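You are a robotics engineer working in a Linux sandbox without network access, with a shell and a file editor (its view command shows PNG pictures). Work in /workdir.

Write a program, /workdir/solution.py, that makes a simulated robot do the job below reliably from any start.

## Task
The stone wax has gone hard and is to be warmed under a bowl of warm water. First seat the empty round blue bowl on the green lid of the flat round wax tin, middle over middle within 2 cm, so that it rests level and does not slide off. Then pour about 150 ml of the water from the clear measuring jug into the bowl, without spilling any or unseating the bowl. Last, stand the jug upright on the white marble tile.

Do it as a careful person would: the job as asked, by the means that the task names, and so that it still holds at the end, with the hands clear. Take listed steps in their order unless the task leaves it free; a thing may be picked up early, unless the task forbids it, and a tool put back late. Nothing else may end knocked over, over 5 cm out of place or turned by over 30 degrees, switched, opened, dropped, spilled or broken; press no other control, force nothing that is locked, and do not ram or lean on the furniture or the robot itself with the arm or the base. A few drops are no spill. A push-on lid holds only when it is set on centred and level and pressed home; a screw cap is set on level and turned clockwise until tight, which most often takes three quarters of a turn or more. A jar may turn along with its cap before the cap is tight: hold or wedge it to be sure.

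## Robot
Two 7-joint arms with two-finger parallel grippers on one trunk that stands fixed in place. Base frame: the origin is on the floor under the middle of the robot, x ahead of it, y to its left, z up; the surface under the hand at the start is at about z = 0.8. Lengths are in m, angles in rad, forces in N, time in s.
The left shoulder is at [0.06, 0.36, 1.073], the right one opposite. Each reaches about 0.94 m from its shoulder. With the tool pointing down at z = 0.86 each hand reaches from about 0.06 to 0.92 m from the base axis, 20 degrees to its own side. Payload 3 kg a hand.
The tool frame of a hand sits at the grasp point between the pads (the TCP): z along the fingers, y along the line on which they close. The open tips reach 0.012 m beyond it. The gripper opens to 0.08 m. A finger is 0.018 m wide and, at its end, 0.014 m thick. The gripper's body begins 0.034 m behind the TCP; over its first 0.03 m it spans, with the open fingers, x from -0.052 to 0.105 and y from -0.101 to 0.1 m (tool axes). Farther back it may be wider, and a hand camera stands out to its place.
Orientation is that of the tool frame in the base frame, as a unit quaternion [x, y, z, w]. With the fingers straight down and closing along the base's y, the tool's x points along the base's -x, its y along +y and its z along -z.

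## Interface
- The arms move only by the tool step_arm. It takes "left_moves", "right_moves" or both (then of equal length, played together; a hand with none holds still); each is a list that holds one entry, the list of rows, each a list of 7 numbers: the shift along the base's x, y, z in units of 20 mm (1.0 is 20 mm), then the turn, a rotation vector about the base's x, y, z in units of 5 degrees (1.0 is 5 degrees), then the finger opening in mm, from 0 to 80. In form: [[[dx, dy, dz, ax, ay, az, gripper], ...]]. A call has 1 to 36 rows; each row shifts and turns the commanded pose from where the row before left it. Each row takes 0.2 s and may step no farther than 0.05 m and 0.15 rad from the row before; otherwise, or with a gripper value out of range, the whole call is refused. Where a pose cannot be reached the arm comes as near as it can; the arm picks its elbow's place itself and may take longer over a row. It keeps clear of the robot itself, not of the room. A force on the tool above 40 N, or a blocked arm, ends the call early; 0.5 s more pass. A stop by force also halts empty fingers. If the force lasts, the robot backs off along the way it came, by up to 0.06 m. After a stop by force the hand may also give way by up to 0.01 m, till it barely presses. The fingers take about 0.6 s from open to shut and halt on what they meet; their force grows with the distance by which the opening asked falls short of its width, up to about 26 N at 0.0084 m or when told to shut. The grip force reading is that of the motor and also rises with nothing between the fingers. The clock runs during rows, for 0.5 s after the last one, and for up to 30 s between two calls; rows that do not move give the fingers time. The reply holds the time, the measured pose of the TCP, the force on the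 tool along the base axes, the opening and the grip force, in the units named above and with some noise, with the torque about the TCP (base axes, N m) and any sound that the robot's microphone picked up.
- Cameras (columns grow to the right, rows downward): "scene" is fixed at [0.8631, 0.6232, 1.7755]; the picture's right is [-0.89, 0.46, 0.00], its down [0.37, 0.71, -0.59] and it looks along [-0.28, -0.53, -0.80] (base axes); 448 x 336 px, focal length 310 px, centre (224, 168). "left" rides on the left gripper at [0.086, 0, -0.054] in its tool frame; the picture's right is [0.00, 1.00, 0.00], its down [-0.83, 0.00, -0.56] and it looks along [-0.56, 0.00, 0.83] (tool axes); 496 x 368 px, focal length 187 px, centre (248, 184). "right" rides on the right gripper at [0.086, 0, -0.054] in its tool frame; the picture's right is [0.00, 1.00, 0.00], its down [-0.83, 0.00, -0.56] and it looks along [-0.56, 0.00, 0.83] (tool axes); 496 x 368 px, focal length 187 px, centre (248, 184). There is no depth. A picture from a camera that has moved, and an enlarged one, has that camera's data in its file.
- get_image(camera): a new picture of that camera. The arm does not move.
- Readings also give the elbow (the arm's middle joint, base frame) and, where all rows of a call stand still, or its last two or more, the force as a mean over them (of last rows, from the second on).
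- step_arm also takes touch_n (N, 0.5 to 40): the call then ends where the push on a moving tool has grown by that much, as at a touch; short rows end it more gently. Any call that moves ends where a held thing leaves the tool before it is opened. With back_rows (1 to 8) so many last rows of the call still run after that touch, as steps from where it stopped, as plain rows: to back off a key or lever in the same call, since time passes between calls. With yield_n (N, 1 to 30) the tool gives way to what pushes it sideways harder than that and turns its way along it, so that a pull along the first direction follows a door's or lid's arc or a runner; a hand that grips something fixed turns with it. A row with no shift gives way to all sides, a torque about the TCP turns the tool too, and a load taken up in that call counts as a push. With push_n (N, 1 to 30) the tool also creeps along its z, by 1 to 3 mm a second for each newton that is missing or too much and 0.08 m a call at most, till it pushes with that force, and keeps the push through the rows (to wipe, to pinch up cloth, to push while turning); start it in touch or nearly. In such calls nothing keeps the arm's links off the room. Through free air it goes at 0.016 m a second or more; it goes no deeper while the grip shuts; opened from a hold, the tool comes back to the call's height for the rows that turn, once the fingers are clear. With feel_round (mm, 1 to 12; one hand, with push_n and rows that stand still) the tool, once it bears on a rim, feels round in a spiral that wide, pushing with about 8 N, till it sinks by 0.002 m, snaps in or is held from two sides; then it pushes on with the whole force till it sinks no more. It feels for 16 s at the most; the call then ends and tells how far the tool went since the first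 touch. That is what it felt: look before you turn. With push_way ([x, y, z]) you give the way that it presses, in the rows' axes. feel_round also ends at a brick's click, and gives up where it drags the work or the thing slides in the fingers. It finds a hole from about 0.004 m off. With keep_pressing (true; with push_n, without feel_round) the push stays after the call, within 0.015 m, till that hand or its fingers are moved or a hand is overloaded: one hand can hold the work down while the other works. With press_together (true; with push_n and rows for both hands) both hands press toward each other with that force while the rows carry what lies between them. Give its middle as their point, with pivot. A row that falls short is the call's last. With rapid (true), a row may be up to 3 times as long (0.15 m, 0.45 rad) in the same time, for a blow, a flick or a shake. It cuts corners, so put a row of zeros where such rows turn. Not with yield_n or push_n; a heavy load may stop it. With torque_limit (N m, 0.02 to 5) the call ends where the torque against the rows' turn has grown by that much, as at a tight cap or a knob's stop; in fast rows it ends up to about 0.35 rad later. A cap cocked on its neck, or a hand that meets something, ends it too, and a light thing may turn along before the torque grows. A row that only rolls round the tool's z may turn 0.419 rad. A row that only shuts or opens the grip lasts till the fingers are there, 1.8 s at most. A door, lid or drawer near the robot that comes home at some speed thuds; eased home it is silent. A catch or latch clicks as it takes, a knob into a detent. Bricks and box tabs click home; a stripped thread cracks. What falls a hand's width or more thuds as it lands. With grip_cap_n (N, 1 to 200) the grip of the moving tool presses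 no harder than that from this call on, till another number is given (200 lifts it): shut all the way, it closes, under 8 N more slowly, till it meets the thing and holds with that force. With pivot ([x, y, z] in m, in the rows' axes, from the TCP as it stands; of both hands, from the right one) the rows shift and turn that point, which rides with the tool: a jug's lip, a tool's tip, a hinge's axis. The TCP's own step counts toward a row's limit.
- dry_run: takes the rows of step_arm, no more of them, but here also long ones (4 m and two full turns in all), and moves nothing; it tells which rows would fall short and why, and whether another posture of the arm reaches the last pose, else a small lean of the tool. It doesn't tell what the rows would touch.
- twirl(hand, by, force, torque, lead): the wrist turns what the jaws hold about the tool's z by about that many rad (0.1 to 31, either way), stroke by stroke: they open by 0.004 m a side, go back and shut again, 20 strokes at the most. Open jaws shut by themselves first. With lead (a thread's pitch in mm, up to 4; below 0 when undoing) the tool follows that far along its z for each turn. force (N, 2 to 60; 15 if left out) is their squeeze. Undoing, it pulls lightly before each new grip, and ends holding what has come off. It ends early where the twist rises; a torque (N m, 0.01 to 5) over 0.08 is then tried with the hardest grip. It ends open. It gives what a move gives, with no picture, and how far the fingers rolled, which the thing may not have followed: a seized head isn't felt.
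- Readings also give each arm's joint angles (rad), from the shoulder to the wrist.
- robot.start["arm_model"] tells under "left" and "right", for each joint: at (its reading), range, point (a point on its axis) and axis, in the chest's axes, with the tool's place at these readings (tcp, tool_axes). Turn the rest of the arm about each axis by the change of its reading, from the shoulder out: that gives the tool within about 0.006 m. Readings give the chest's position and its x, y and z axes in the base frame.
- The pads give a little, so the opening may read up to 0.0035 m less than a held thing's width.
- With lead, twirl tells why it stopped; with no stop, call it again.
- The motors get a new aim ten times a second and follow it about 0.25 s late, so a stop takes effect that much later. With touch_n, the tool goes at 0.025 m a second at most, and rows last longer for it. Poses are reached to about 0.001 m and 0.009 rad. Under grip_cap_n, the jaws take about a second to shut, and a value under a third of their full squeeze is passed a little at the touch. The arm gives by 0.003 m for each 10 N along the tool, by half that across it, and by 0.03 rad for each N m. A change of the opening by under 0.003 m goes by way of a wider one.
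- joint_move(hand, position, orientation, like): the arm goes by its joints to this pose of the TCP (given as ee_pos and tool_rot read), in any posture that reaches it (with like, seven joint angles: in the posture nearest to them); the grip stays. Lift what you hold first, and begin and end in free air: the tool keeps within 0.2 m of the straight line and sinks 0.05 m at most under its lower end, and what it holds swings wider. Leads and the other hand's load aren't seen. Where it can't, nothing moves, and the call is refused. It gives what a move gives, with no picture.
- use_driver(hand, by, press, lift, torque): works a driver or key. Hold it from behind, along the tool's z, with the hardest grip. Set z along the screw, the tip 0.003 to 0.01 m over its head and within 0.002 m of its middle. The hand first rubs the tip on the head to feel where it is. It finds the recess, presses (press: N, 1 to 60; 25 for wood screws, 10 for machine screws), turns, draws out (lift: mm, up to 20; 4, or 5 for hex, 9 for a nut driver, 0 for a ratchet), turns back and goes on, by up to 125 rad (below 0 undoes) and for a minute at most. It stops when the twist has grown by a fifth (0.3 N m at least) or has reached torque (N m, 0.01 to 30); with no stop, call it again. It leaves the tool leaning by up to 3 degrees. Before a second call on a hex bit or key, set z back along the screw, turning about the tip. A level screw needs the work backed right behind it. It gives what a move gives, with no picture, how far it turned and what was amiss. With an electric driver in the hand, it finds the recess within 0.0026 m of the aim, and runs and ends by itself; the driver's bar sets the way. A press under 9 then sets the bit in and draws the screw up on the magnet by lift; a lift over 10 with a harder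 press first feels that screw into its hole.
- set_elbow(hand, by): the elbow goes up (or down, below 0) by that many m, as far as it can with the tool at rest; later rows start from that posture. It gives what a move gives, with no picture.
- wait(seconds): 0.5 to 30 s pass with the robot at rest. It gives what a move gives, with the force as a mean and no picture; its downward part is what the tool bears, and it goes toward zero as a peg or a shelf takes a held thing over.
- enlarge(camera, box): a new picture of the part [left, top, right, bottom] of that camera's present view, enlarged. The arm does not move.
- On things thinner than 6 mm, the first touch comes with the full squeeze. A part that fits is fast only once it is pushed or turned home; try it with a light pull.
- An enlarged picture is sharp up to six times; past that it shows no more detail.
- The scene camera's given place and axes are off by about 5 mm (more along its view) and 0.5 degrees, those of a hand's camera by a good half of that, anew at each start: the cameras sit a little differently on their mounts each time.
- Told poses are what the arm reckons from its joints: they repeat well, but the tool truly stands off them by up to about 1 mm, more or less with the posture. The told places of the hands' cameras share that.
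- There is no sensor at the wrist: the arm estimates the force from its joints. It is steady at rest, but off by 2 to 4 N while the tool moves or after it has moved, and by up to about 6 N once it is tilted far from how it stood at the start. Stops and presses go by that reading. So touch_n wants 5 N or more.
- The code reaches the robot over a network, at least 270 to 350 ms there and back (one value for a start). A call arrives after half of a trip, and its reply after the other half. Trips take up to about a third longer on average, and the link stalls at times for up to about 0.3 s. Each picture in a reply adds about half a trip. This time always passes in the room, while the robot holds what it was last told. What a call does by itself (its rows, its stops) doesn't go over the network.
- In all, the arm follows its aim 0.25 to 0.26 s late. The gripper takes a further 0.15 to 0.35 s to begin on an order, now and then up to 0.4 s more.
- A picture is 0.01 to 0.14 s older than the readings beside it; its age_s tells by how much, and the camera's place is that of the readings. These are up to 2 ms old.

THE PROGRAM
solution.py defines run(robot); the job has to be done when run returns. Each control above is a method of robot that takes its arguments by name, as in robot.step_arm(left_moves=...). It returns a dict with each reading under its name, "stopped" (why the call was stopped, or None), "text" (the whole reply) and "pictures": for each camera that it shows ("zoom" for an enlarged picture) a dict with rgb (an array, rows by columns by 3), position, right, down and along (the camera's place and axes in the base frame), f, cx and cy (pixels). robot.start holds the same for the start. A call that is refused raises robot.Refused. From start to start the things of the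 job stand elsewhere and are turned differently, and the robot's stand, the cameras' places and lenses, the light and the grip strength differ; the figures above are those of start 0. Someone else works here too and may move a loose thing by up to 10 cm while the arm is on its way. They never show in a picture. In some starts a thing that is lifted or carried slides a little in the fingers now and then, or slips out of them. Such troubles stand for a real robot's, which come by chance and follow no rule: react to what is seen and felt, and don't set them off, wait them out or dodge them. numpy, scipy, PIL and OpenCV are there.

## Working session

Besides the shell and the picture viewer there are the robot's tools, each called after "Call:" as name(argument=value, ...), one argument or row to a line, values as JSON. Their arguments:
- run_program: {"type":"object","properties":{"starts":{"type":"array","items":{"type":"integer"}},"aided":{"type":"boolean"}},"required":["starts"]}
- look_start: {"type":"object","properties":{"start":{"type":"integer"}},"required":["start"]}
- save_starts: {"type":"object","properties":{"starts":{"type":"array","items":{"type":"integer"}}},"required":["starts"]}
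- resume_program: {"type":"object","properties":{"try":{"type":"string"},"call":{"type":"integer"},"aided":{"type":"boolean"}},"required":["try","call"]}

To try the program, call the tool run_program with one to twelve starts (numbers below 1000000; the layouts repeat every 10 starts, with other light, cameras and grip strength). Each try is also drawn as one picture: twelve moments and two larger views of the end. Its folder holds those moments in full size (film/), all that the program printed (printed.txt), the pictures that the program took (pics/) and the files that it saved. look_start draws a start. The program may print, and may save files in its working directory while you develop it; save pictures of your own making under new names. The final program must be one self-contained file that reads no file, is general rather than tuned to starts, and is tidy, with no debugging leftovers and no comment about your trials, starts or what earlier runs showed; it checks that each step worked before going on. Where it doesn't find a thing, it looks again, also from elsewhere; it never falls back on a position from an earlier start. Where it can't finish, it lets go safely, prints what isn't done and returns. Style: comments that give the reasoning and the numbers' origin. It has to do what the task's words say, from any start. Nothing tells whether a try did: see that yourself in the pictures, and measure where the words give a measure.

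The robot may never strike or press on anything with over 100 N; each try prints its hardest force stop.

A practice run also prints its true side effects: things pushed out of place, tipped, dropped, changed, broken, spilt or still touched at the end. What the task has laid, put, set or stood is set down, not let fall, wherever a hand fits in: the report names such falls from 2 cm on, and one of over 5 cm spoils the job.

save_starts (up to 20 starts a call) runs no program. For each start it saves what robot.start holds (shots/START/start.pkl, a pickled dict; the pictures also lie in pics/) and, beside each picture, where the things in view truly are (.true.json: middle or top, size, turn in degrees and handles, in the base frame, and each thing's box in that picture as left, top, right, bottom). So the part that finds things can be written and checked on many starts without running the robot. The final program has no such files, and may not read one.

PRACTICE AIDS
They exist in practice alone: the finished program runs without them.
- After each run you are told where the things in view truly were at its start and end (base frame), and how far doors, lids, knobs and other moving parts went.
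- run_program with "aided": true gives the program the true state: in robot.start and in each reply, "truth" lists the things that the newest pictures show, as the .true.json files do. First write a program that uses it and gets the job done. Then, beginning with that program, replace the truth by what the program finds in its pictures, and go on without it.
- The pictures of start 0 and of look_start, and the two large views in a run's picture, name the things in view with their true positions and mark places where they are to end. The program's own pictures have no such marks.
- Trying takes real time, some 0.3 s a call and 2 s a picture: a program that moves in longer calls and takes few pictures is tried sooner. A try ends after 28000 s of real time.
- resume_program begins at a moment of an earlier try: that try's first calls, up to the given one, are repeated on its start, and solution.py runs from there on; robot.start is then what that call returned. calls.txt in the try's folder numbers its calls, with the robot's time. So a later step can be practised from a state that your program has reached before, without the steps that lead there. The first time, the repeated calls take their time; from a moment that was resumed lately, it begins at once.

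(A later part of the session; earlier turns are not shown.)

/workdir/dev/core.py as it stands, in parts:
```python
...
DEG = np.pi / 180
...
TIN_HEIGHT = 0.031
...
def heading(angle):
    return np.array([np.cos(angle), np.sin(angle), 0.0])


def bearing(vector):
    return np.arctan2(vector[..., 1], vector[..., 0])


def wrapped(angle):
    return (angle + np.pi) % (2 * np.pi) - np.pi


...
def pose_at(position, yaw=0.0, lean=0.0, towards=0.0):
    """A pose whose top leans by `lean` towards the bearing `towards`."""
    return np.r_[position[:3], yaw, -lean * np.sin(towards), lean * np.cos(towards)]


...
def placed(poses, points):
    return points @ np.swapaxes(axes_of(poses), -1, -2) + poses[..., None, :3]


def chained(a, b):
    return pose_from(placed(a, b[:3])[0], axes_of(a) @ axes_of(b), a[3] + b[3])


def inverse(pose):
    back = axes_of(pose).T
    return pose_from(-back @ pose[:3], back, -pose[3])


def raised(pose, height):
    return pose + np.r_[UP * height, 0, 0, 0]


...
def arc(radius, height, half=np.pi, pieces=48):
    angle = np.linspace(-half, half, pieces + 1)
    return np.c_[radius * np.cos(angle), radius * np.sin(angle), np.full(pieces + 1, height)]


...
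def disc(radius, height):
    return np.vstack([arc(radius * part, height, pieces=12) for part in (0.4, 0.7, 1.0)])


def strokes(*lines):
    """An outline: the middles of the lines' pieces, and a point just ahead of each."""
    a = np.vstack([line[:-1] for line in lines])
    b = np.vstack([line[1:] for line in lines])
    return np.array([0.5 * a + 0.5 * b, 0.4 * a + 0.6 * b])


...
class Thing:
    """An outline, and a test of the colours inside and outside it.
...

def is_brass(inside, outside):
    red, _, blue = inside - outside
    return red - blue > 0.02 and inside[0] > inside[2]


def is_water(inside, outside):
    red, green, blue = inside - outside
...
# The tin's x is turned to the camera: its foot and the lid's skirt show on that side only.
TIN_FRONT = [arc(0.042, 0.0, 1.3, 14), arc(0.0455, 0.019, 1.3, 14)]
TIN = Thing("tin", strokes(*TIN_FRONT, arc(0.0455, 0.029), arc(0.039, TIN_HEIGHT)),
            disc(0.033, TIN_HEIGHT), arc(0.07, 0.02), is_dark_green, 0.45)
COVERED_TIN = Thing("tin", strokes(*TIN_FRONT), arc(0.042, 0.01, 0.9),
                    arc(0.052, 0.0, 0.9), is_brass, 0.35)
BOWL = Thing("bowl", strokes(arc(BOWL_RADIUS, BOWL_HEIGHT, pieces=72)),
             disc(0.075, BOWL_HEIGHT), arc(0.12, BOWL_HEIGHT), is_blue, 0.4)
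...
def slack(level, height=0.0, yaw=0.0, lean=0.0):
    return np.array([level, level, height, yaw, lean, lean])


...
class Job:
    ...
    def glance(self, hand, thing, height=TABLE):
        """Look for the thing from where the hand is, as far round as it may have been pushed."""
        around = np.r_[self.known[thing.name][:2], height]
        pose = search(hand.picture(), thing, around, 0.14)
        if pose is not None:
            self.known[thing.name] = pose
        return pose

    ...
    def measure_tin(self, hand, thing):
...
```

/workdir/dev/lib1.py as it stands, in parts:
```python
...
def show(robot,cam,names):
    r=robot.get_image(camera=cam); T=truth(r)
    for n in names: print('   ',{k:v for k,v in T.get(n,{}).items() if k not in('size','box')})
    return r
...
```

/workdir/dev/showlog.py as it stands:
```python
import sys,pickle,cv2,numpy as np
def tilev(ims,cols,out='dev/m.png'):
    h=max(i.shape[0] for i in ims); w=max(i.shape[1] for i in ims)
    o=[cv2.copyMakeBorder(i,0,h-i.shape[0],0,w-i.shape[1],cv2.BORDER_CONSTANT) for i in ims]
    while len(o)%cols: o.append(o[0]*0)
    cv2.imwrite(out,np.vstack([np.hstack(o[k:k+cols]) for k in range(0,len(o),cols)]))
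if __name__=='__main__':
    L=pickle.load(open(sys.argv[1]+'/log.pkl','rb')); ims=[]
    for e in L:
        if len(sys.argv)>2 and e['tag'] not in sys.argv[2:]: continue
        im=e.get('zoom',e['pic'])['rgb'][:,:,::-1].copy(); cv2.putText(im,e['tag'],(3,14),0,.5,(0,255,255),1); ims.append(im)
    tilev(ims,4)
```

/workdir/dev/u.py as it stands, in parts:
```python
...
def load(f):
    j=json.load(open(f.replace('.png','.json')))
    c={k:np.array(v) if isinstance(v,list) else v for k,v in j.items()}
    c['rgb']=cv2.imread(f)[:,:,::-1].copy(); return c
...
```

```bash
cd /workdir; sed -n 420,1100p dev/core.py
```

```text
        return "every row is in reach" in self.robot.dry_run(**self.rows(poses))["text"]

    def go(self, way, pace, **options):
        """Follow the way; False if the robot stopped short of its end."""
        for poses in self.paced(way, pace, 1 if pace is FEELING else 3):
            self.reading = self.robot.step_arm(**self.rows(poses), **options)
            self.pose = poses[-1]
            measured = self.measured(self.pose[3])
            if self.reading["stopped"]:
                self.pose = measured
                return False
            if np.linalg.norm((measured - self.pose)[:3]) > 0.01:
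                self.robot.step_arm(**self.rows([self.pose]))
                return False
        return True

    def move(self, *way, pace=None):
        laden = self.holds()
        arrived = self.go(way, pace or (LADEN if laden else FREE))
        if laden and not self.holds():
            raise Setback(f"the {self.side} hand lost its load")
        if not arrived:
            raise Setback(f"the {self.side} hand was stopped: {self.reading['stopped']}")

    def feel(self, goal, force, near_enough):
        """Creep to the goal; False if something firm stands in the way before it is near.

        The force reading wanders while the arm moves, so an early stop counts only if the
        hand gets no farther at the next push.
        """
        for _ in range(4):
            before = self.pose
            self.go([goal], FEELING, touch_n=force)
            if np.linalg.norm((goal - self.pose)[:3]) < near_enough:
                return True
            if np.linalg.norm((before - self.pose)[:3]) < 0.003:
                break
        return False

    def jaws(self, opening):
        self.opening = opening
        self.reading = self.robot.step_arm(**self.rows([self.pose] * 2))

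    def wound(self, pose):
        """The pose with the yaw that the wrist can take there (with 10 deg to spare), or None."""
        middle = bearing(pose[:3] - self.shoulder) + self.winding.mean()
        offset = wrapped(pose[3] - middle)
        if abs(offset) > np.ptp(self.winding) / 2 - 10 * DEG:
            return None
        return np.r_[pose[:3], middle + offset, pose[4:]]

    def view(self, target, azimuth, elevation, distance, lean):
        """Bring the camera to look along `azimuth` and down on the target, by way of free air."""
        pose = pose_at(np.zeros(3), azimuth, -lean, azimuth)
        away = UP * np.sin(elevation) - heading(azimuth) * np.cos(elevation)
        pose[:3] = target[:3] + distance * away - axes_of(pose) @ CAMERA
        self.travel(pose)

    def travel(self, goal):
        """Go there with the fingers well over the jug, the tallest thing in this reach."""
        safe = TABLE + JUG_HEIGHT + 0.07
        self.move(*[raised(pose, max(safe - pose[2], 0)) for pose in (self.pose, goal)], goal)

    def pinch(self, grip):
        """From above the rim, go down over the wall and shut on it."""
        if not self.feel(grip, 8, 0.003):
            raise Setback(f"the {self.side} fingers met something on the way down")
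        self.jaws(0)
        self.way_back = []
        if not self.holds() or self.reading[self.side + "_width"] > 0.008:
            self.release()
            raise Setback(f"the {self.side} fingers did not close on the wall")

    def release(self):
        self.jaws(PINCH_OPENING)
        self.move(drawn_back(self.pose, HOVER), pace=LADEN)

    def let_go(self):
        """From any state: set down what is held, open and draw back."""
        if self.holds() and self.way_back:
            self.go(self.way_back, LADEN)
        if self.holds():
            self.feel(raised(self.pose, -0.1), 6, 0.003)
        if self.opening == 0 or self.pose[2] < TABLE + JUG_HEIGHT + 0.02:
            self.jaws(PINCH_OPENING)
            self.go([drawn_back(self.pose, HOVER)], LADEN)


# ---------------------------------------------------------------- the job

PINCH_OPENING = 32  # mm: 14 mm of play on each side of the wall
HOVER = 0.07  # from a pinch back to where the finger tips are 3 cm clear of the rim


def pinch_on(azimuth, radius, height, flare, quarter):
    """A hand's pose on a thing: astride its wall and in line with the wall's flare."""
    return pose_at(radius * heading(azimuth) + height * UP, azimuth + quarter * np.pi / 2,
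                   flare, azimuth)


def bowl_pinch(azimuth):
    # 27 mm deep, so that the palm, 34 mm behind the TCP, just clears the rim.
    return pinch_on(azimuth, 0.0865, BOWL_HEIGHT - 0.027, 14 * DEG, 1)


def jug_pinches():
    # As deep as the palm allows, and as near to the handle as a finger fits (29 deg),
    # for there the tipped jug twists the pads least. The first leaves the most reach.
    return [pinch_on(np.pi + side * 29 * DEG, 0.0565, JUG_HEIGHT - 0.03, 3.3 * DEG, quarter)
            for side in (-1, 1) for quarter in (1, -1)]


def pouring(bowl, tilt):
    """The jug's pose at this tilt, on the way from upright beside the bowl to pouring.

    The lip comes in from outside the rim to 35 mm short of the middle, and sinks so that
    the jug's wall stays 2 cm off the rim. Meanwhile the spout swings from the left
    towards the robot, which keeps the wrist within the arm's reach.
    """
    tilts = np.array([0, 45, 70]) * DEG
    azimuth = np.interp(tilt, tilts, [105, 140, 140]) * DEG
    short = np.interp(tilt, tilts, [0.108, 0.038, 0.032])
    height = BOWL_HEIGHT + np.interp(tilt, tilts, [0.083, 0.062, 0.036])
    lip = pose_at(bowl[:3] - short * heading(azimuth) + height * UP, azimuth, tilt, azimuth)
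    return chained(lip, pose_at(-JUG_LIP))


class Job:
    def __init__(self, robot):
        self.robot = robot
        self.left, self.right = Hand(robot, "left"), Hand(robot, "right")
        self.known = {}  # where each thing was last seen, by name
        self.level = 0.04  # of the water in the jug; a guess that is near enough to find it
        self.poured = 0.0
        self.jug_grip = None  # the right hand's pose on the jug

    # ---- finding

    def glance(self, hand, thing, height=TABLE):
        """Look for the thing from where the hand is, as far round as it may have been pushed."""
        around = np.r_[self.known[thing.name][:2], height]
        pose = search(hand.picture(), thing, around, 0.14)
        if pose is not None:
            self.known[thing.name] = pose
        return pose

    def survey(self, hand, *things):
        """Look over the table from one place after another until all these things are seen."""
        missing = list(things)
        own_side = np.sign(hand.shoulder[1])
        for x, y, z in ((0.56, 0.28, 1.22), (0.48, 0.4, 1.15), (0.66, 0.2, 1.15), (0.5, 0.15, 1.3)):
            hand.travel(pose_at([x, own_side * y, z]))
            picture = hand.picture()
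            for thing in list(missing):
                pose = search(picture, thing, np.array([x + 0.15, own_side * y, TABLE]), 0.5)
                if pose is not None:
                    self.known[thing.name] = pose
                    missing.remove(thing)
            if not missing:
                return
        raise Setback("cannot find the " + " and the ".join(thing.name for thing in missing))

    def look_round(self):
        self.survey(self.right, TIN, TILE, water_at(self.level))
        self.survey(self.left, BOWL)

    def measure_bowl(self, hand):
        """The free bowl's whole pose: it may stand on the table, on the tin or half on it."""
        rough = self.glance(hand, BOWL, self.known["bowl"][2])
        if rough is None:
            return None
        close_up = hand.close_up(raised(rough, BOWL_HEIGHT), 0.125)
        rim = strokes(arc(BOWL_RADIUS, 0.0, pieces=72))
        pose, match = fitted([close_up], rim, pose_at(raised(rough, BOWL_HEIGHT)),
                             slack(0.035, 0.04, lean=0.3), 30)
        if match < 0.45:
            return None
        self.known["bowl"] = drawn_back(pose, -BOWL_HEIGHT)
        return self.known["bowl"]

    def measure_tin(self, hand, thing):
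        rough = self.glance(hand, thing)
        if rough is None:
            return None
        close_up = hand.close_up(raised(rough, 0.015), 0.06)
        pose, match = fitted([close_up], thing.outline, rough, slack(0.012))
        if match < thing.least_match:
            return None
        self.known["tin"] = pose
        return pose

    # ---- the bowl

    def take_bowl(self):
        """Pinch the bowl on the side nearest the shoulder, and lift it."""
        hand = self.left
        for _ in range(4):
            bowl = self.known["bowl"]
            pinch = bowl_pinch(bearing(hand.shoulder - bowl[:3]) - bowl[3])
            grip = hand.wound(chained(bowl, pinch))
            if apart(hand.pose, drawn_back(grip, HOVER)) < 0.012:
                break
            hand.opening = PINCH_OPENING
            hand.travel(drawn_back(grip, HOVER + 0.015))
            if self.measure_bowl(hand) is None:
                self.survey(hand, BOWL)
        hand.move(drawn_back(grip, HOVER - 0.015))
        hand.pinch(grip)
        hand.way_back = [raised(grip, CARRY_HEIGHT)]
        hand.move(*hand.way_back)
        return pinch

    def held_bowl(self, pinch):
        """The hand's true pose on the bowl, which sags, twists and may have slid.

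        The holding hand sees its rim from near, the watching hand sees it whole.
        """
        hand = self.left
        expected = drawn_back(chained(hand.pose, inverse(pinch)), BOWL_HEIGHT)
        pictures = [hand.picture(), self.right.close_up(expected, 0.12)]
        rim, match = fitted(pictures, strokes(arc(BOWL_RADIUS, 0.0, pieces=72)),
                            raised(expected, -0.012), slack(0.025, 0.03, lean=0.15), 30)
        if match < 0.35:
            raise Setback("the bowl does not hang as it was taken")
        pinch = chained(inverse(drawn_back(rim, -BOWL_HEIGHT)), hand.pose)
        if pinch[2] > BOWL_HEIGHT - 0.008:
            raise Setback("the bowl has slid to the finger tips")
        return pinch

    def seat_bowl(self):
        hand, watcher = self.left, self.right
        watcher.view(raised(self.known["tin"], 0.02), 20 * DEG, 31 * DEG, 0.38, 20 * DEG)
        pinch = self.take_bowl()
        # The hand ends up on the bowl's left, out of the watcher's sight line.
        side = 110 * DEG
        yaw = side - bearing(pinch) - 2 * np.pi
        yaw += 2 * np.pi * round((hand.pose[3] - yaw - pinch[3]) / (2 * np.pi))

        def over_tin(aside, height):
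            return chained(pose_at(self.known["tin"][:3] + aside * heading(side) + height * UP, yaw),
                           pinch)

        for _ in range(4):
            hand.move(over_tin(0.15, CARRY_HEIGHT))
            tin = self.measure_tin(watcher, TIN)
            if tin is None:
                hand.let_go()
                self.survey(watcher, TIN)
                raise Setback("the tin was not where it had been")
            pinch = self.held_bowl(pinch)
            hand.move(over_tin(0.13, CARRY_HEIGHT), over_tin(0.0, CARRY_HEIGHT))
            still = self.measure_tin(watcher, COVERED_TIN)
            self.known["tin"] = tin
            if still is not None and apart(still, tin) < 0.008:
                break
        else:
            raise Setback("the tin cannot be seen under the bowl")
        pinch = self.held_bowl(pinch)
        hand.move(over_tin(0.0, TIN_HEIGHT + 0.012))
        # 3 mm past the lid cover the error of the fit; the pinch gives that much.
        if not hand.feel(over_tin(0.0, TIN_HEIGHT - 0.003), 5, 0.008):
            raise Setback("the bowl met something above the lid")
        self.known["bowl"] = raised(pose_at(tin), TIN_HEIGHT)
        hand.release()
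        self.check_seat()

    def check_seat(self):
        """From low down, the rim and the tin under it show in one picture."""
        hand = self.left
        hand.opening = 80
        hand.view(raised(self.known["tin"], 0.02), -70 * DEG, 22 * DEG, 0.36, 32 * DEG)
        bowl, tin = self.measure_bowl(hand), self.measure_tin(hand, COVERED_TIN)
        if bowl is None or tin is None:
            raise Setback("the bowl cannot be seen on the tin")
        # 12 mm leave 8 mm of the allowed 2 cm for the error of the look itself.
        if (apart(bowl, tin) > 0.012 or abs(bowl[2] - TABLE - TIN_HEIGHT) > 0.008
                or np.hypot(*bowl[4:]) > 4 * DEG):
            raise Setback("the bowl does not sit level on the middle of the lid")
        self.known["bowl"] = raised(pose_at([*bowl[:2], TABLE]), TIN_HEIGHT)

    # ---- the jug

    def measure_jug(self):
        """Look into the jug from above, from other sides if its handle does not show."""
        hand = self.right
        for turn, distance in ((0, 0.27), (50, 0.24), (-50, 0.24), (0, 0.21), (100, 0.24)):
            jug = self.known["jug"]
            hand.view(raised(jug, 0.1), bearing(jug[:3] - hand.shoulder) + turn * DEG,
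                      80 * DEG, distance, -15 * DEG)
            rough = self.glance(hand, water_at(self.level), jug[2])
            if rough is None:
                self.survey(hand, water_at(self.level))
            elif apart(rough, jug) < 0.05:
                seen = read_jug(hand.close_up(raised(rough, 0.1), 0.115), rough)
                if seen is not None:
                    self.known["jug"], self.level = seen
                    return seen[0]
        raise Setback("the jug cannot be seen standing upright")

    def water_in_hand(self, expected, spread):
        """The middle of the water's edge in the right hand's axes, or None."""
        hand = self.right
        middle = pose_at(placed(hand.pose, expected)[0])
        hand.picture()
        ring = strokes(arc(jug_bore(self.level), 0.0, pieces=72))
        pose, match = fitted([hand.close_up(middle, 0.075)], ring, middle, spread, 30)
        return placed(inverse(hand.pose), pose[:3])[0] if match > 0.4 else None

    def take_jug(self, route):
        """Pinch the jug in a way that lets the arm follow route(pinch) with it, and lift it."""
        hand = self.right
        hand.opening = PINCH_OPENING
        for _ in range(3):
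            jug = self.measure_jug()
            for pinch in jug_pinches():
                grip = hand.wound(chained(jug, pinch))
                if grip is not None and hand.reaches(grip, *route(pinch)):
                    break
            else:
                raise Setback("no grip on the jug is within reach")
            hand.travel(drawn_back(grip, HOVER))
            still = self.glance(hand, water_at(self.level), jug[2])
            if still is not None and apart(still, jug) < 0.01:
                break
        else:
            raise Setback("the jug is not under the hand")
        hand.move(drawn_back(grip, HOVER - 0.012))
        hand.pinch(grip)
        self.jug_grip = chained(inverse(jug), hand.pose)
        self.water = self.water_in_hand(placed(inverse(self.jug_grip), self.level * UP)[0],
                                        slack(0.012, 0.01))
        if self.water is None:
            raise Setback("the jug is not in the hand as it should be")
        hand.move(raised(hand.pose, CARRY_HEIGHT))

    def follow_slide(self):
        """See by its water whether the jug has slid down in the fingers, and allow for it."""
        water = self.water_in_hand(self.water - 0.015 * UP, slack(0.01, 0.025))
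        if water is None:
            raise Setback("the jug does not hang as it was taken")
        self.jug_grip = drawn_back(self.jug_grip, self.water[2] - water[2])
        self.water = water
        if self.jug_grip[2] > JUG_HEIGHT - 0.012:
            raise Setback("the jug has slid to the finger tips")

    def turning_place(self):
        """Upright beside the bowl, far enough for the handle to swing round."""
        upright = pouring(self.known["bowl"], 0.0)
        return chained(upright, pose_at([-0.06, 0.0, 0.0]))

    def holding(self, jugs, pinch):
        """The hand's poses for these poses of the jug, wound as the first needs it."""
        poses = np.array([chained(jug, pinch) for jug in jugs])
        middle = bearing(poses[0, :3] - self.right.shoulder) + self.right.winding.mean()
        poses[:, 3] += middle + wrapped(poses[0, 3] - middle) - poses[0, 3]
        return list(poses)

    def tipping(self, start, end):
        """The hand's way from one tilt of the jug to another."""
        tilts = np.linspace(start, end, int(abs(end - start) / (5 * DEG)) + 2)
        jugs = [pouring(self.known["bowl"], tilt) for tilt in (0.0, *tilts)]
        return self.holding(jugs, self.jug_grip)[1:]

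    def pool(self):
        bowl = self.known["bowl"]
        self.poured = read_pool(self.left.close_up(raised(bowl, 0.055), 0.1), bowl)
        return self.poured

    def pour(self):
        hand, watcher = self.right, self.left
        watcher.view(raised(self.known["bowl"], 0.02), -70 * DEG, 46 * DEG, 0.48, 10 * DEG)

        def route(pinch):
            tilts = np.array([0, 25, 45, 72]) * DEG
            return self.holding([pouring(self.known["bowl"], tilt) for tilt in tilts], pinch)

        self.take_jug(route)
        bowl, jug = self.known["bowl"], self.known["jug"]
        outwards = max(0.22 - apart(jug, bowl), 0) * heading(bearing(jug - bowl))
        hand.move(hand.pose + np.r_[outwards, 0, 0, 0],
                  *self.holding([self.turning_place()], self.jug_grip))
        self.follow_slide()
        still = self.measure_bowl(watcher)
        if still is None or apart(still, bowl) > 0.012:
            raise Setback("the bowl has been moved")
        self.known["bowl"] = bowl

        in_jug = 1e6 * np.pi * jug_bore(self.level / 2)**2 * (self.level - 0.003)
        before = self.pool()
        last = tilt_that_leaves(in_jug - (WANTED_ML - before)) + 5 * DEG
        tilt, step = 0.0, tilt_that_leaves(in_jug)
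        while step > 0:
            hand.way_back = self.tipping(tilt, 0.0)
            hand.move(*self.tipping(tilt, tilt + step), pace=LADEN if tilt == 0 else FEELING)
            tilt += step
            self.robot.wait(seconds=1.5)
            missing = WANTED_ML - self.pool()
            step = min(missing / 22 * DEG, 3 * DEG, last - tilt) if missing > 10 else 0
        hand.move(*self.tipping(tilt, 40 * DEG))
        self.robot.wait(seconds=0.5)
        hand.move(*self.tipping(40 * DEG, 0.0), *self.holding([self.turning_place()], self.jug_grip))
        hand.way_back = []
        sunk = (self.pool() - before) * 1e-6 / (np.pi * jug_bore(self.level)**2)
        self.level -= sunk
        self.water = self.water - sunk * UP

    def spot_on_tile(self, pinch):
        """The hand's pose that stands the jug as near the tile's middle as the arm reaches."""
        hand, tile = self.right, self.known["tile"]
        home = bearing(hand.shoulder - tile[:3])
        # The jug's foot (radius 0.051) stays wholly on the tile up to 0.049 off the middle.
        for short in np.arange(0.0, 0.05, 0.011):
            jug = pose_at(tile[:3] + short * heading(home) + TILE_HEIGHT * UP, home - bearing(pinch))
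            spot = hand.wound(chained(jug, pinch))
            if spot is not None and hand.reaches(raised(spot, HOVER), spot):
                return spot
        raise Setback("the tile is out of reach")

    def stand_jug(self):
        hand, watcher = self.right, self.left
        if not hand.holds():
            self.take_jug(lambda pinch: [])
        for _ in range(4):
            tile = self.known["tile"]
            self.follow_slide()
            hand.move(raised(self.spot_on_tile(self.jug_grip), CARRY_HEIGHT - TILE_HEIGHT))
            still = self.glance(watcher, TILE)
            if still is None:
                self.survey(watcher, TILE)
            if apart(self.known["tile"], tile) < 0.02:
                break
        self.known["tile"] = tile
        self.follow_slide()
        spot = self.spot_on_tile(self.jug_grip)
        hand.move(raised(spot, 0.02))
        hand.feel(raised(spot, -0.008), 5, 0.012)
        self.known["jug"] = pose_at(chained(spot, inverse(self.jug_grip)))
        hand.release()
        self.measure_jug()
        self.glance(hand, TILE)


def run(robot):
    job = Job(robot)
    steps = [("finding the things", job.look_round),
             ("seating the bowl on the tin", job.seat_bowl),
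             (f"pouring {WANTED_ML} ml", job.pour),
             ("standing the jug on the tile", job.stand_jug)]
    for index, (name, step) in enumerate(steps):
        for _ in range(5):
            try:
                step()
                break
            except (Setback, robot.Refused) as trouble:
                print(f"While {name}: {trouble}.")
                job.left.let_go()
                job.right.let_go()
        else:
            print("Not done: " + "; ".join(name for name, _ in steps[index:]) + ".")
            return
    print(f"Done: the bowl sits on the tin with about {job.poured:.0f} ml, the jug on the tile.")
```

```bash
cd /workdir; cat dev/u.py; cat dev/mont.py; cat dev/reach.py; ls runs; ls runs/013*; cat solution.py | head -150
```

```text
import sys,json,pickle,glob,cv2,numpy as np
sys.path.insert(0,'/workdir/dev'); sys.path.insert(0,'/workdir')
from showlog import tilev
from rect import proj,rect
np.set_printoptions(precision=4,suppress=True,linewidth=160)
def load(f):
    j=json.load(open(f.replace('.png','.json')))
    c={k:np.array(v) if isinstance(v,list) else v for k,v in j.items()}
    c['rgb']=cv2.imread(f)[:,:,::-1].copy(); return c
def logs(pat='runs/00[89]_*'):
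    for d in sorted(glob.glob(pat)):
        for e in pickle.load(open(d+'/log.pkl','rb')):
            e['run']=d[5:]; yield e
def draw(c,curves,s=1,label=None,col=(0,0,255)):
    im=cv2.resize(c['rgb'][:,:,::-1],None,fx=s,fy=s,interpolation=cv2.INTER_CUBIC)
    for P in curves:
        for u,v in proj(c,P)*s:
            if abs(u)<1e4 and abs(v)<1e4: cv2.circle(im,(int(u),int(v)),0 if s>1 else 1,col,-1)
    if label: cv2.putText(im,label,(3,14),0,.5,(0,255,255),1)
    return im
import sys,cv2,numpy as np
out=sys.argv[1]; cols=int(sys.argv[2]); ims=[cv2.imread(f) for f in sys.argv[3:]]
h=max(i.shape[0] for i in ims); w=max(i.shape[1] for i in ims)
o=[]
for f,i in zip(sys.argv[3:],ims):
    i=cv2.copyMakeBorder(i,0,h-i.shape[0],0,w-i.shape[1],cv2.BORDER_CONSTANT); cv2.putText(i,'/'.join(f.split('/')[-3::2]),(3,14),0,0.45,(0,255,255),1); o.append(i)
while len(o)%cols: o.append(o[0]*0)
cv2.imwrite(out,np.vstack([np.hstack(o[k:k+cols]) for k in range(0,len(o),cols)]))
import sys; sys.path.insert(0,'dev')
from u import *; from see0 import *
UP=np.array([0,0,1.])
def heading(a): return np.array([np.cos(a),np.sin(a),0.])
def need(tcp,hz,sh=np.array([.06,-.36,1.073])):
    d=tcp+.207*hz-sh; a=d@hz; r=np.linalg.norm(d-a*hz); return np.hypot(a,r-.088)
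def pour(tin,al,th,side):
    d=np.interp(th,[0,D(50)],[.105,.035]); h=np.interp(th,[0,D(50),D(70)],[.078,.055,.035])
    p=np.r_[0,0,0,al,(np.cross(UP,heading(al))*th)[:2]]
    p[:3]=np.r_[tin,.912+h]-heading(al)*d-turned(p)@[.071,0,.145]
    e=heading(np.pi+side*D(28)); return need(placed(p,e*.0565+UP*.114)[0],turned(p)@(UP+e*.056))
for tin in [(.65,.124),(.732,0),(.655,.05),(.65,-.131)]:
    print(tin)
    for al in range(90,285,15): print(al,[np.round([pour(tin,D(al),D(th),s) for th in(0,15,30,45,58,68)],2) for s in(1,-1)])
002_start0
003_start9
004_start0
005_start0
006_start0
007_start21
007_start23
007_start29
008_start21
008_start23
008_start29
009_start30
009_start32
009_start34
009_start35
009_start36
009_start37
009_start38
009_start41
009_start43
009_start45
009_start48
009_start49
010_start35
011_start30
012_start0
013_start30
013_start32
013_start35
013_start36
013_start43
013_start49
013_start51
013_start52
runs/013_start30:
calls.txt
film
film.png
out.txt
pics
printed.txt
solution.py

runs/013_start32:
calls.txt
film
film.png
out.txt
pics
printed.txt
solution.py

runs/013_start35:
calls.txt
film
film.png
out.txt
pics
printed.txt
solution.py

runs/013_start36:
calls.txt
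film
film.png
out.txt
pics
printed.txt
solution.py

runs/013_start43:
calls.txt
film
film.png
out.txt
pics
printed.txt
solution.py

runs/013_start49:
calls.txt
film
film.png
out.txt
pics
printed.txt
solution.py

runs/013_start51:
calls.txt
film
film.png
out.txt
pics
printed.txt
solution.py

runs/013_start52:
calls.txt
film
film.png
out.txt
pics
printed.txt
solution.py
import numpy as np, pickle, cv2
from scipy.spatial.transform import Rotation as Rot
np.set_printoptions(precision=4,suppress=True)
D=np.radians; UP=np.array([0,0,1.]); DOWN=np.diag([-1.,1.,-1.]); EYE=np.array([.086,0,-.054])
def heading(a): return np.array([np.cos(a),np.sin(a),0.])
def bearing(v): return np.arctan2(v[1],v[0])
def rot(v): return Rot.from_rotvec(v).as_matrix()
def axes(pose): return rot([pose[4],pose[5],0])@rot(UP*pose[3])@DOWN
def make_pose(p,R,near):
    w=np.cross(-UP,R[:,2]); s=np.linalg.norm(w); lean=w/max(s,1e-9)*np.arctan2(s,-R[2,2])
    yaw=bearing((rot(-lean)@R@DOWN)[:,0])
    return np.r_[p,near+(yaw-near+np.pi)%(2*np.pi)-np.pi,lean[:2]]
LOG=[]
import builtins
def print(*a):
    if "changed by as much" not in str(a): builtins.print(*a,file=open("out.txt","a"))
class Hand:
    def __init__(s,robot,side):
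        s.robot=robot; s.side=side; s.sign=1 if side=='left' else -1; s.shoulder=np.array([.06,.36*s.sign,1.073])
        s.reply=robot.start; s.opening=80; s.pose=np.zeros(6); s.pose=s.measured()
    def measured(s): return make_pose(s.reply[s.side+'_ee_pos'],Rot.from_quat(s.reply[s.side+'_tool_rot']).as_matrix(),s.pose[3])
    def rows(s,way,step,turn):
        rows=[]; a=s.pose
        for b in way:
            n=int(max(1,np.ceil(np.linalg.norm((b-a)[:3])/step),np.ceil((abs(b[3]-a[3])+np.linalg.norm((b-a)[4:]))/turn)))
            ps=np.linspace(a,b,n+1)
            for p,q in zip(ps,ps[1:]):
                rows.append([*map(float,np.r_[(q-p)[:3]/.02,np.degrees(Rot.from_matrix(axes(q)@axes(p).T).as_rotvec())/5]),s.opening])
            a=b
        return rows
    def can(s,way):
        t=s.robot.dry_run(**{s.side+'_moves':[s.rows(way,.5,1.)]})['text']
        if 'every row' not in t: print('dry',t)
        return 'every row is in reach' in t
    def move(s,*way,step=.045,turn=.14,**kw):
        rows=s.rows(way,step,turn); s.pose=np.array(way[-1])
        for k in range(0,len(rows),36):
            s.reply=s.robot.step_arm(**{s.side+'_moves':[rows[k:k+36]]},**kw)
            if s.reply['stopped']:
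                print('stopped',s.reply['stopped'][:150]); s.pose=s.measured(); return False
        return True
    def jaws(s,g):
        s.opening=g; s.reply=s.robot.step_arm(**{s.side+'_moves':[[[0,0,0,0,0,0,g]]*2]}); return s.reply[s.side+'_width']
    def yaws(s,yaw,p,margin=.35):
        az=bearing(p-s.shoulder); lo,hi=(-3.648,2.077) if s.side=='left' else (-2.077,3.648)
        return sorted([y for y in yaw+2*np.pi*np.arange(-2,3) if lo+margin<y-az<hi-margin],key=lambda y:abs(y-s.pose[3]))
    def view(s,target,az,elev,dist,lean=0.):
        eye=target+dist*(-heading(az)*np.cos(elev)+UP*np.sin(elev))
        pose=np.r_[0,0,0,az,(np.cross(heading(az),UP)*lean)[:2]]
        pose[:3]=eye-axes(pose)@EYE; return pose
def truth(rep): return {x['name']:x for x in rep['truth']}
KNOWN={}; LAST={}
def snap(robot,cam,tag,tgt=None,half=.1):
    r=robot.get_image(camera=cam); c=r['pictures'][cam]; T=truth(r); KNOWN.update(T)
    r={**LAST['L'].reply,**{k:v for k,v in LAST['A'].reply.items() if k.startswith('right')}}
    e=dict(tag=tag,cam=cam,pic=c,truth=dict(KNOWN),rep={k:v for k,v in r.items() if k not in('pictures','truth','text')})
    if tgt is not None:
        d=tgt-c['position']; z=d@c['along']; u=c['cx']+c['f']*(d@c['right'])/z; v=c['cy']+c['f']*(d@c['down'])/z; h=half*c['f']/z
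        box=[int(max(0,u-h*1.35)),int(max(0,v-h)),int(min(c['rgb'].shape[1],u+h*1.35)),int(min(c['rgb'].shape[0],v+h))]
        e['zoom']=robot.enlarge(camera=cam,box=box)['pictures']['zoom']
    LOG.append(e); pickle.dump(LOG,open('log.pkl','wb'))
    print(tag,' | '.join(f"{n.split()[-1]} {KNOWN[n]['centre']} {KNOWN[n]['yaw']:.0f} t{KNOWN[n]['tilt']}" for n in ('water bowl','wax tin lid','measuring jug','marble floor tile') if n in KNOWN),r['left_width'],r['right_width'])
def at(n,z): return np.r_[KNOWN[n]['centre'][:2],z]
def up(pose,h): return pose+np.r_[0,0,h,0,0,0]

def rel(A,tag):
    T=truth(A.reply).get('measuring jug'); m=A.measured()
    if T is None: print(tag,'none'); return
    print(tag,A.reply['clock'],m[:4].round(3),'rel',(axes(m).T@(np.array(T['centre'])-m[:3])*1000).round(0),'tilt',T['tilt'],'w',A.reply['right_width'],A.reply['right_gripper_force'],A.reply['right_ft_force'][2])
def run(robot):
    L=Hand(robot,'left'); A=Hand(robot,'right'); KNOWN.update(truth(robot.start))
    def see(H):
        r=robot.get_image(camera=H.side); KNOWN.update(truth(r))
    def relp(H,n):
        KNOWN.update(truth(H.reply)); T=KNOWN[n]; m=H.measured()
        return axes(m).T@(np.array(T['centre'])-m[:3])*1000,T['tilt'],T['foot_top_z'][0]
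    def trial(H,n,grip,goal,total):
        done=0
        for attempt in range(3):
            g=grip(); H.opening=30
            H.move(up(g,.12),step=.025,turn=.1); see(H); g=grip(); H.move(up(g,.07),g,step=.015); H.jaws(0); see(H)
            r0=relp(H,n)[0]; t0=H.reply['clock']; dist=0; print(n,'grip',H.reply[H.side+'_gripper_force'],r0.round(0))
            a=up(g,.045); d=goal-a[:3]; d[2]=0; d=d/np.linalg.norm(d)*.04
            way=[up(g,.02),a]+[a+np.r_[d*k,0,0,0] for k in [1,2,3,4,3,2,1,0]*4]
            lost=False
            for w in way:
                dist+=np.linalg.norm((w-H.pose)[:3]); c=H.reply['clock']; H.move(w,step=.01); r,tilt,foot=relp(H,n)
                if np.linalg.norm(r-r0)>1.8 or H.reply['stopped']: print('  t %.1f dt %.1f d %.2f'%(H.reply['clock']-t0,H.reply['clock']-c,dist),(r-r0).round(0),'tilt',tilt,'foot',foot,'w',H.reply[H.side+'_width'])
                r0=r
                if H.reply[H.side+'_width']<.001: lost=True; break
                if dist+done>total: break
            done+=min(dist,total/2)
            if not lost: H.move(up(H.pose,-.06),step=.004,touch_n=6)
            H.jaws(30); H.move(up(H.pose,.12),step=.02); see(H)
            if not lost or KNOWN[n]['tilt']>10: return
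    def bg():
        b=at('water bowl',.8); yaw=bearing(b-L.shoulder)+np.pi/2; e=heading(yaw+np.pi/2)
        return np.r_[b+e*.0865+UP*(.081-.027),yaw,(np.cross(UP,e)*D(14))[:2]]
    def jg():
        j=at('measuring jug',.8); h=D(KNOWN['measuring jug']['yaw']); ax=j-.0125*heading(h); h+=D(28)
        _,yaw=min((abs(y),y) for s in (1,-1) for y in A.yaws(h-s*np.pi/2,ax))
        return np.r_[ax+heading(h)*.055+UP*.114,yaw,0,0]
    b=at('water bowl',.8); trial(L,'water bowl',bg,np.array([.66,.5 if b[1]<.35 else .2,0]),.6)
    L.move(np.array([.5,.36,1.15,0,0,0]),step=.025)
    j=at('measuring jug',.8); trial(A,'measuring jug',jg,np.array([.62,-.6 if j[1]>-.36 else -.2,0]),1.2)
```

View /workdir/start0/pics/000_scene.png

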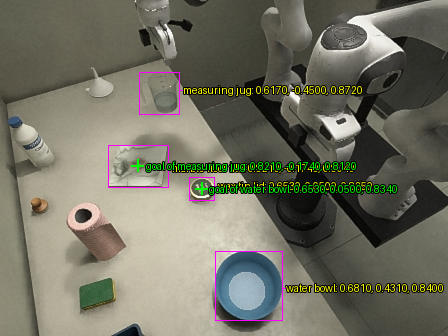

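```bash
cd /workdir; cp dev/core.py dev/core_v0.py
python - <<'E'
import re
s=open('dev/core.py').read()
def rep(a,b):
    global s
    assert s.count(a)==1,(s.count(a),a)
    s=s.replace(a,b)
rep('''TIN_FRONT = [arc(0.042, 0.0, 1.3, 14), arc(0.0455, 0.019, 1.3, 14)]
TIN = Thing("tin", strokes(*TIN_FRONT, arc(0.0455, 0.029), arc(0.039, TIN_HEIGHT)),
            disc(0.033, TIN_HEIGHT), arc(0.07, 0.02), is_dark_green, 0.45)
COVERED_TIN = Thing("tin", strokes(*TIN_FRONT), arc(0.042, 0.01, 0.9),
                    arc(0.052, 0.0, 0.9), is_brass, 0.35)
''','''TIN_FRONT = [arc(0.042, 0.0, 1.3, 14), arc(0.0455, 0.019, 1.3, 14)]
TIN = Thing("tin", strokes(*TIN_FRONT, arc(0.0455, 0.029), arc(0.039, TIN_HEIGHT)),
            disc(0.033, TIN_HEIGHT), arc(0.07, 0.02), is_dark_green, 0.45)
COVERED_TIN = strokes(*TIN_FRONT, arc(0.0455, 0.029, 1.3, 14))
''')
rep('''def is_brass(inside, outside):
    red, _, blue = inside - outside
    return red - blue > 0.02 and inside[0] > inside[2]


''','')
rep('''    def measure_tin(self, hand, thing):
        rough = self.glance(hand, thing)
        if rough is None:
            return None
        close_up = hand.close_up(raised(rough, 0.015), 0.06)
        pose, match = fitted([close_up], thing.outline, rough, slack(0.012))
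        if match < thing.least_match:
            return None
        self.known["tin"] = pose
        return pose
''','''    def measure_tin(self, hand):
        rough = self.glance(hand, TIN)
        if rough is None:
            return None
        close_up = hand.close_up(raised(rough, 0.015), 0.06)
        pose, match = fitted([close_up], TIN.outline, rough, slack(0.012))
        if match < TIN.least_match:
            return None
        self.known["tin"] = pose
        return pose

    def covered_tin(self, hand):
        """The tin's pose if its front shows under the bowl near where it was, or None."""
        tin = self.known["tin"]
        close_up = hand.close_up(raised(tin, 0.015), 0.07)
        facing = pose_at(tin, bearing(close_up.eye - tin[:3]))
        pose, match = fitted([close_up], COVERED_TIN, facing, slack(0.025))
        return pose if match > 0.35 else None
''')
rep("tin = self.measure_tin(watcher, TIN)","tin = self.measure_tin(watcher)")
rep('''            still = self.measure_tin(watcher, COVERED_TIN)
            self.known["tin"] = tin
''','''            still = self.covered_tin(watcher)
''')
rep("self.measure_tin(hand, COVERED_TIN)","self.covered_tin(hand)")
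open('dev/core.py','w').write(s)
E
cat > dev/tail.py <<'E'

# ================= debug tail =================
import builtins, time as _time, traceback, pickle
np.set_printoptions(precision=4, suppress=True, linewidth=200)
_OUT = open('out.txt', 'a')
def print(*a):
    builtins.print(*a, file=_OUT, flush=True)
    if str(a[0]).startswith(('While', 'Done', 'Not done')): builtins.print(*a)
TRUTH = {}
NAMES = {'bowl': 'water bowl', 'tin': 'wax tin lid', 'jug': 'measuring jug', 'tile': 'marble floor tile'}
class Spy:
    def __init__(s, robot):
        s._r = robot; s.start = robot.start; s.Refused = robot.Refused; s.n = 0; s.clock = 0; s.note(robot.start)
    def note(s, r):
        s.clock = r.get('clock', s.clock)
        for x in r.get('truth', []) or []:
            old = TRUTH.get(x['name']); TRUTH[x['name']] = x
    def __getattr__(s, name):
        f = getattr(s._r, name)
        def call(**kw):
            s.n += 1
            r = f(**kw); s.note(r)
            if name == 'step_arm':
                side = 'left' if 'left_moves' in kw else 'right'
                if VERBOSE or r['stopped']:
                    print(f"   #{s.n} t{s.clock:.1f} {side} rows {len(kw[side+'_moves'][0])}", np.array(r[side+'_ee_pos']), 'F', np.round(r[side+'_ft_force'], 1), 'w', r[side+'_width'], 'q7', r[side+'_joint angles'][6] if side+'_joint angles' in r else '', (r['stopped'] or '')[:90])
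            if name == 'dry_run' and 'every row is in reach' not in r['text']: print('   dry', r['text'][:200])
            return r
        return call
def true_pose(n):
    T = TRUTH.get(NAMES[n])
    if T is None: return None
    c = np.array(T['centre'], float); yaw = T['yaw'] * DEG
    if n == 'jug': c = c - .0125 * heading(yaw); yaw += np.pi
    return np.r_[c[:2], T['foot_top_z'][0], yaw, T['tilt']]
def err(n, p):
    if p is None: return 'None'
    t = true_pose(n)
    if t is None: return str(p)
    return f"{p[:3]} lean {np.hypot(*p[4:])/DEG:.1f} | err mm {np.round((p[:3]-t[:3])*1000,1)} yaw {wrapped(p[3]-t[3])/DEG:.0f} true tilt {t[4]}"
LAST = {}
_fitted = fitted
def fitted(*a, **k):
    r = _fitted(*a, **k); LAST['m'] = r[1]; LAST['p'] = r[0]; return r
def watch(cls, name, show=None):
    f = getattr(cls, name)
    def g(self, *a, **k):
        if show is None: print(f'#{SPY.n} t{SPY.clock:.1f} > {name}', getattr(self, 'side', ''))
        r = f(self, *a, **k)
        if show: print(f'#{SPY.n} t{SPY.clock:.1f} {name}', show(self, a, r), f"(m {LAST.get('m',0):.2f})")
        return r
    setattr(cls, name, g)
def W(cls, name, show=None):
    if hasattr(cls, name): watch(cls, name, show)
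for n in ('look_round', 'seat_bowl', 'take_bowl', 'check_seat', 'pour', 'take_jug', 'stand_jug', 'finish'): W(Job, n)
for n in ('let_go', 'release', 'pinch'): W(Hand, n)
W(Hand, 'calibrate', lambda s, a, r: r * 1000)
W(Job, 'glance', lambda s, a, r: f'{a[0].side} {a[1].name} ' + err(a[1].name, r))
W(Job, 'survey', lambda s, a, r: '; '.join(t.name + ' ' + err(t.name, s.known[t.name]) for t in a[1:]))
W(Job, 'measure_bowl', lambda s, a, r: err('bowl', r))
W(Job, 'measure_tin', lambda s, a, r: err('tin', r))
W(Job, 'covered_tin', lambda s, a, r: err('tin', r))
W(Job, 'held_bowl', lambda s, a, r: f'pinch {r} ' + err('bowl', chained(s.left.pose, inverse(r))))
W(Job, 'measure_jug', lambda s, a, r: err('jug', r) + f' level {s.level:.3f}')
W(Job, 'water_in_hand', lambda s, a, r: r)
W(Job, 'follow_slide', lambda s, a, r: f'grip {s.jug_grip} ' + err('jug', chained(s.right.pose, inverse(s.jug_grip))))
W(Job, 'pool', lambda s, a, r: f"{r:.0f} ml; jug tilt told {np.hypot(*chained(s.right.pose, inverse(s.jug_grip))[4:])/DEG:.1f} true {TRUTH.get('measuring jug',{}).get('tilt')} centre err {np.round(1000*(placed(chained(s.right.pose, inverse(s.jug_grip)), np.array([-.0125,0,.072]))[0]-TRUTH.get('measuring jug',{}).get('centre',[0,0,0])),0)}")
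_run = run
def run(robot):
    global SPY
    SPY = Spy(robot); t = _time.process_time()
    try:
        HOOK(SPY)
    except Exception:
        print(traceback.format_exc()); builtins.print(traceback.format_exc()[-400:])
    print('end t', SPY.clock, 'cpu', _time.process_time() - t)
HOOK = _run
VERBOSE = True
E
cat > dev/build.py <<'E'
import sys
s=open('/workdir/dev/core.py').read()+open('/workdir/dev/tail.py').read()
for f in sys.argv[1:]: s+='\n'+open('/workdir/dev/'+f+'.py').read()
open('/workdir/solution.py','w').write(s)
compile(s,'solution.py','exec')
E
cat > dev/nopour.py <<'E'
_ttl = tilt_that_leaves
def tilt_that_leaves(ml): return 50 * DEG
_rp = read_pool
def read_pool(p, b):
    print('   real pool', _rp(p, b)); LAST['k'] = LAST.get('k', 0) + 1
    return 0 if LAST['k'] == 1 else 150
E
python dev/build.py nopour; python -c "
import pickle;d=pickle.load(open('shots/0/start.pkl','rb'));print([k for k in d]); print(d['arm_model']['left'].keys() if isinstance(d['arm_model']['left'],dict) else d['arm_model']['left'])"
```

```text
['stopped', 'text', 'clock', 'left_ee_pos', 'left_tool_rot', 'left_ft_force', 'left_ft_torque', 'left_width', 'left_gripper_force', 'left_joint angles', 'left_elbow', 'right_ee_pos', 'right_tool_rot', 'right_ft_force', 'right_ft_torque', 'right_width', 'right_gripper_force', 'right_joint angles', 'right_elbow', 'chest position', 'chest axes', 'pictures', 'arm_model']
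dict_keys(['at', 'range', 'point', 'axis', 'slides', 'tcp', 'tool_axes'])
```

Call:
run_program(
  starts=[0],
  aided=true,
)

```text
start 0: the program ran to its end; ended at 362 s after 197 calls; force stops 0; side effects: none; picture: runs/014_start0/film.png
truly, at the start (base frame, m): water bowl middle [0.681, 0.431, 0.84], turned 85.0 degrees; wax tin lid middle [0.653, 0.05, 0.825], turned -90.0 degrees; measuring jug middle [0.617, -0.45, 0.872], turned -19.0 degrees; marble floor tile middle [0.821, -0.174, 0.804], turned 153.0 degrees
truly, at the end (base frame, m): water bowl middle [0.681, 0.439, 0.84], turned 92.0 degrees; wax tin lid middle [0.653, 0.05, 0.825], turned -90.0 degrees; measuring jug middle [0.617, -0.45, 0.872], turned -19.0 degrees; marble floor tile middle [0.821, -0.174, 0.804], turned 153.0 degrees; stone wax tin middle [0.653, 0.05, 0.814], turned -90.0 degrees; left bench drawer middle [0.689, 0.262, 0.682], slid to 0.0 (shut 0.0, open 0.36)
truly, parts that move: left bench drawer slides from 0 (shut) to 360 (open) mm: 0 at the start, 0 to 0 on the way, 0 at the end
While seating the bowl on the tin: the tin cannot be seen under the bowl.
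While seating the bowl on the tin: the tin cannot be seen under the bowl.
While seating the bowl on the tin: the tin cannot be seen under the bowl.
While seating the bowl on the tin: the tin cannot be seen under the bowl.
While seating the bowl on the tin: the tin cannot be seen under the bowl.
Not done: seating the bowl on the tin; pouring 150 ml; standing the jug on the tile.
```

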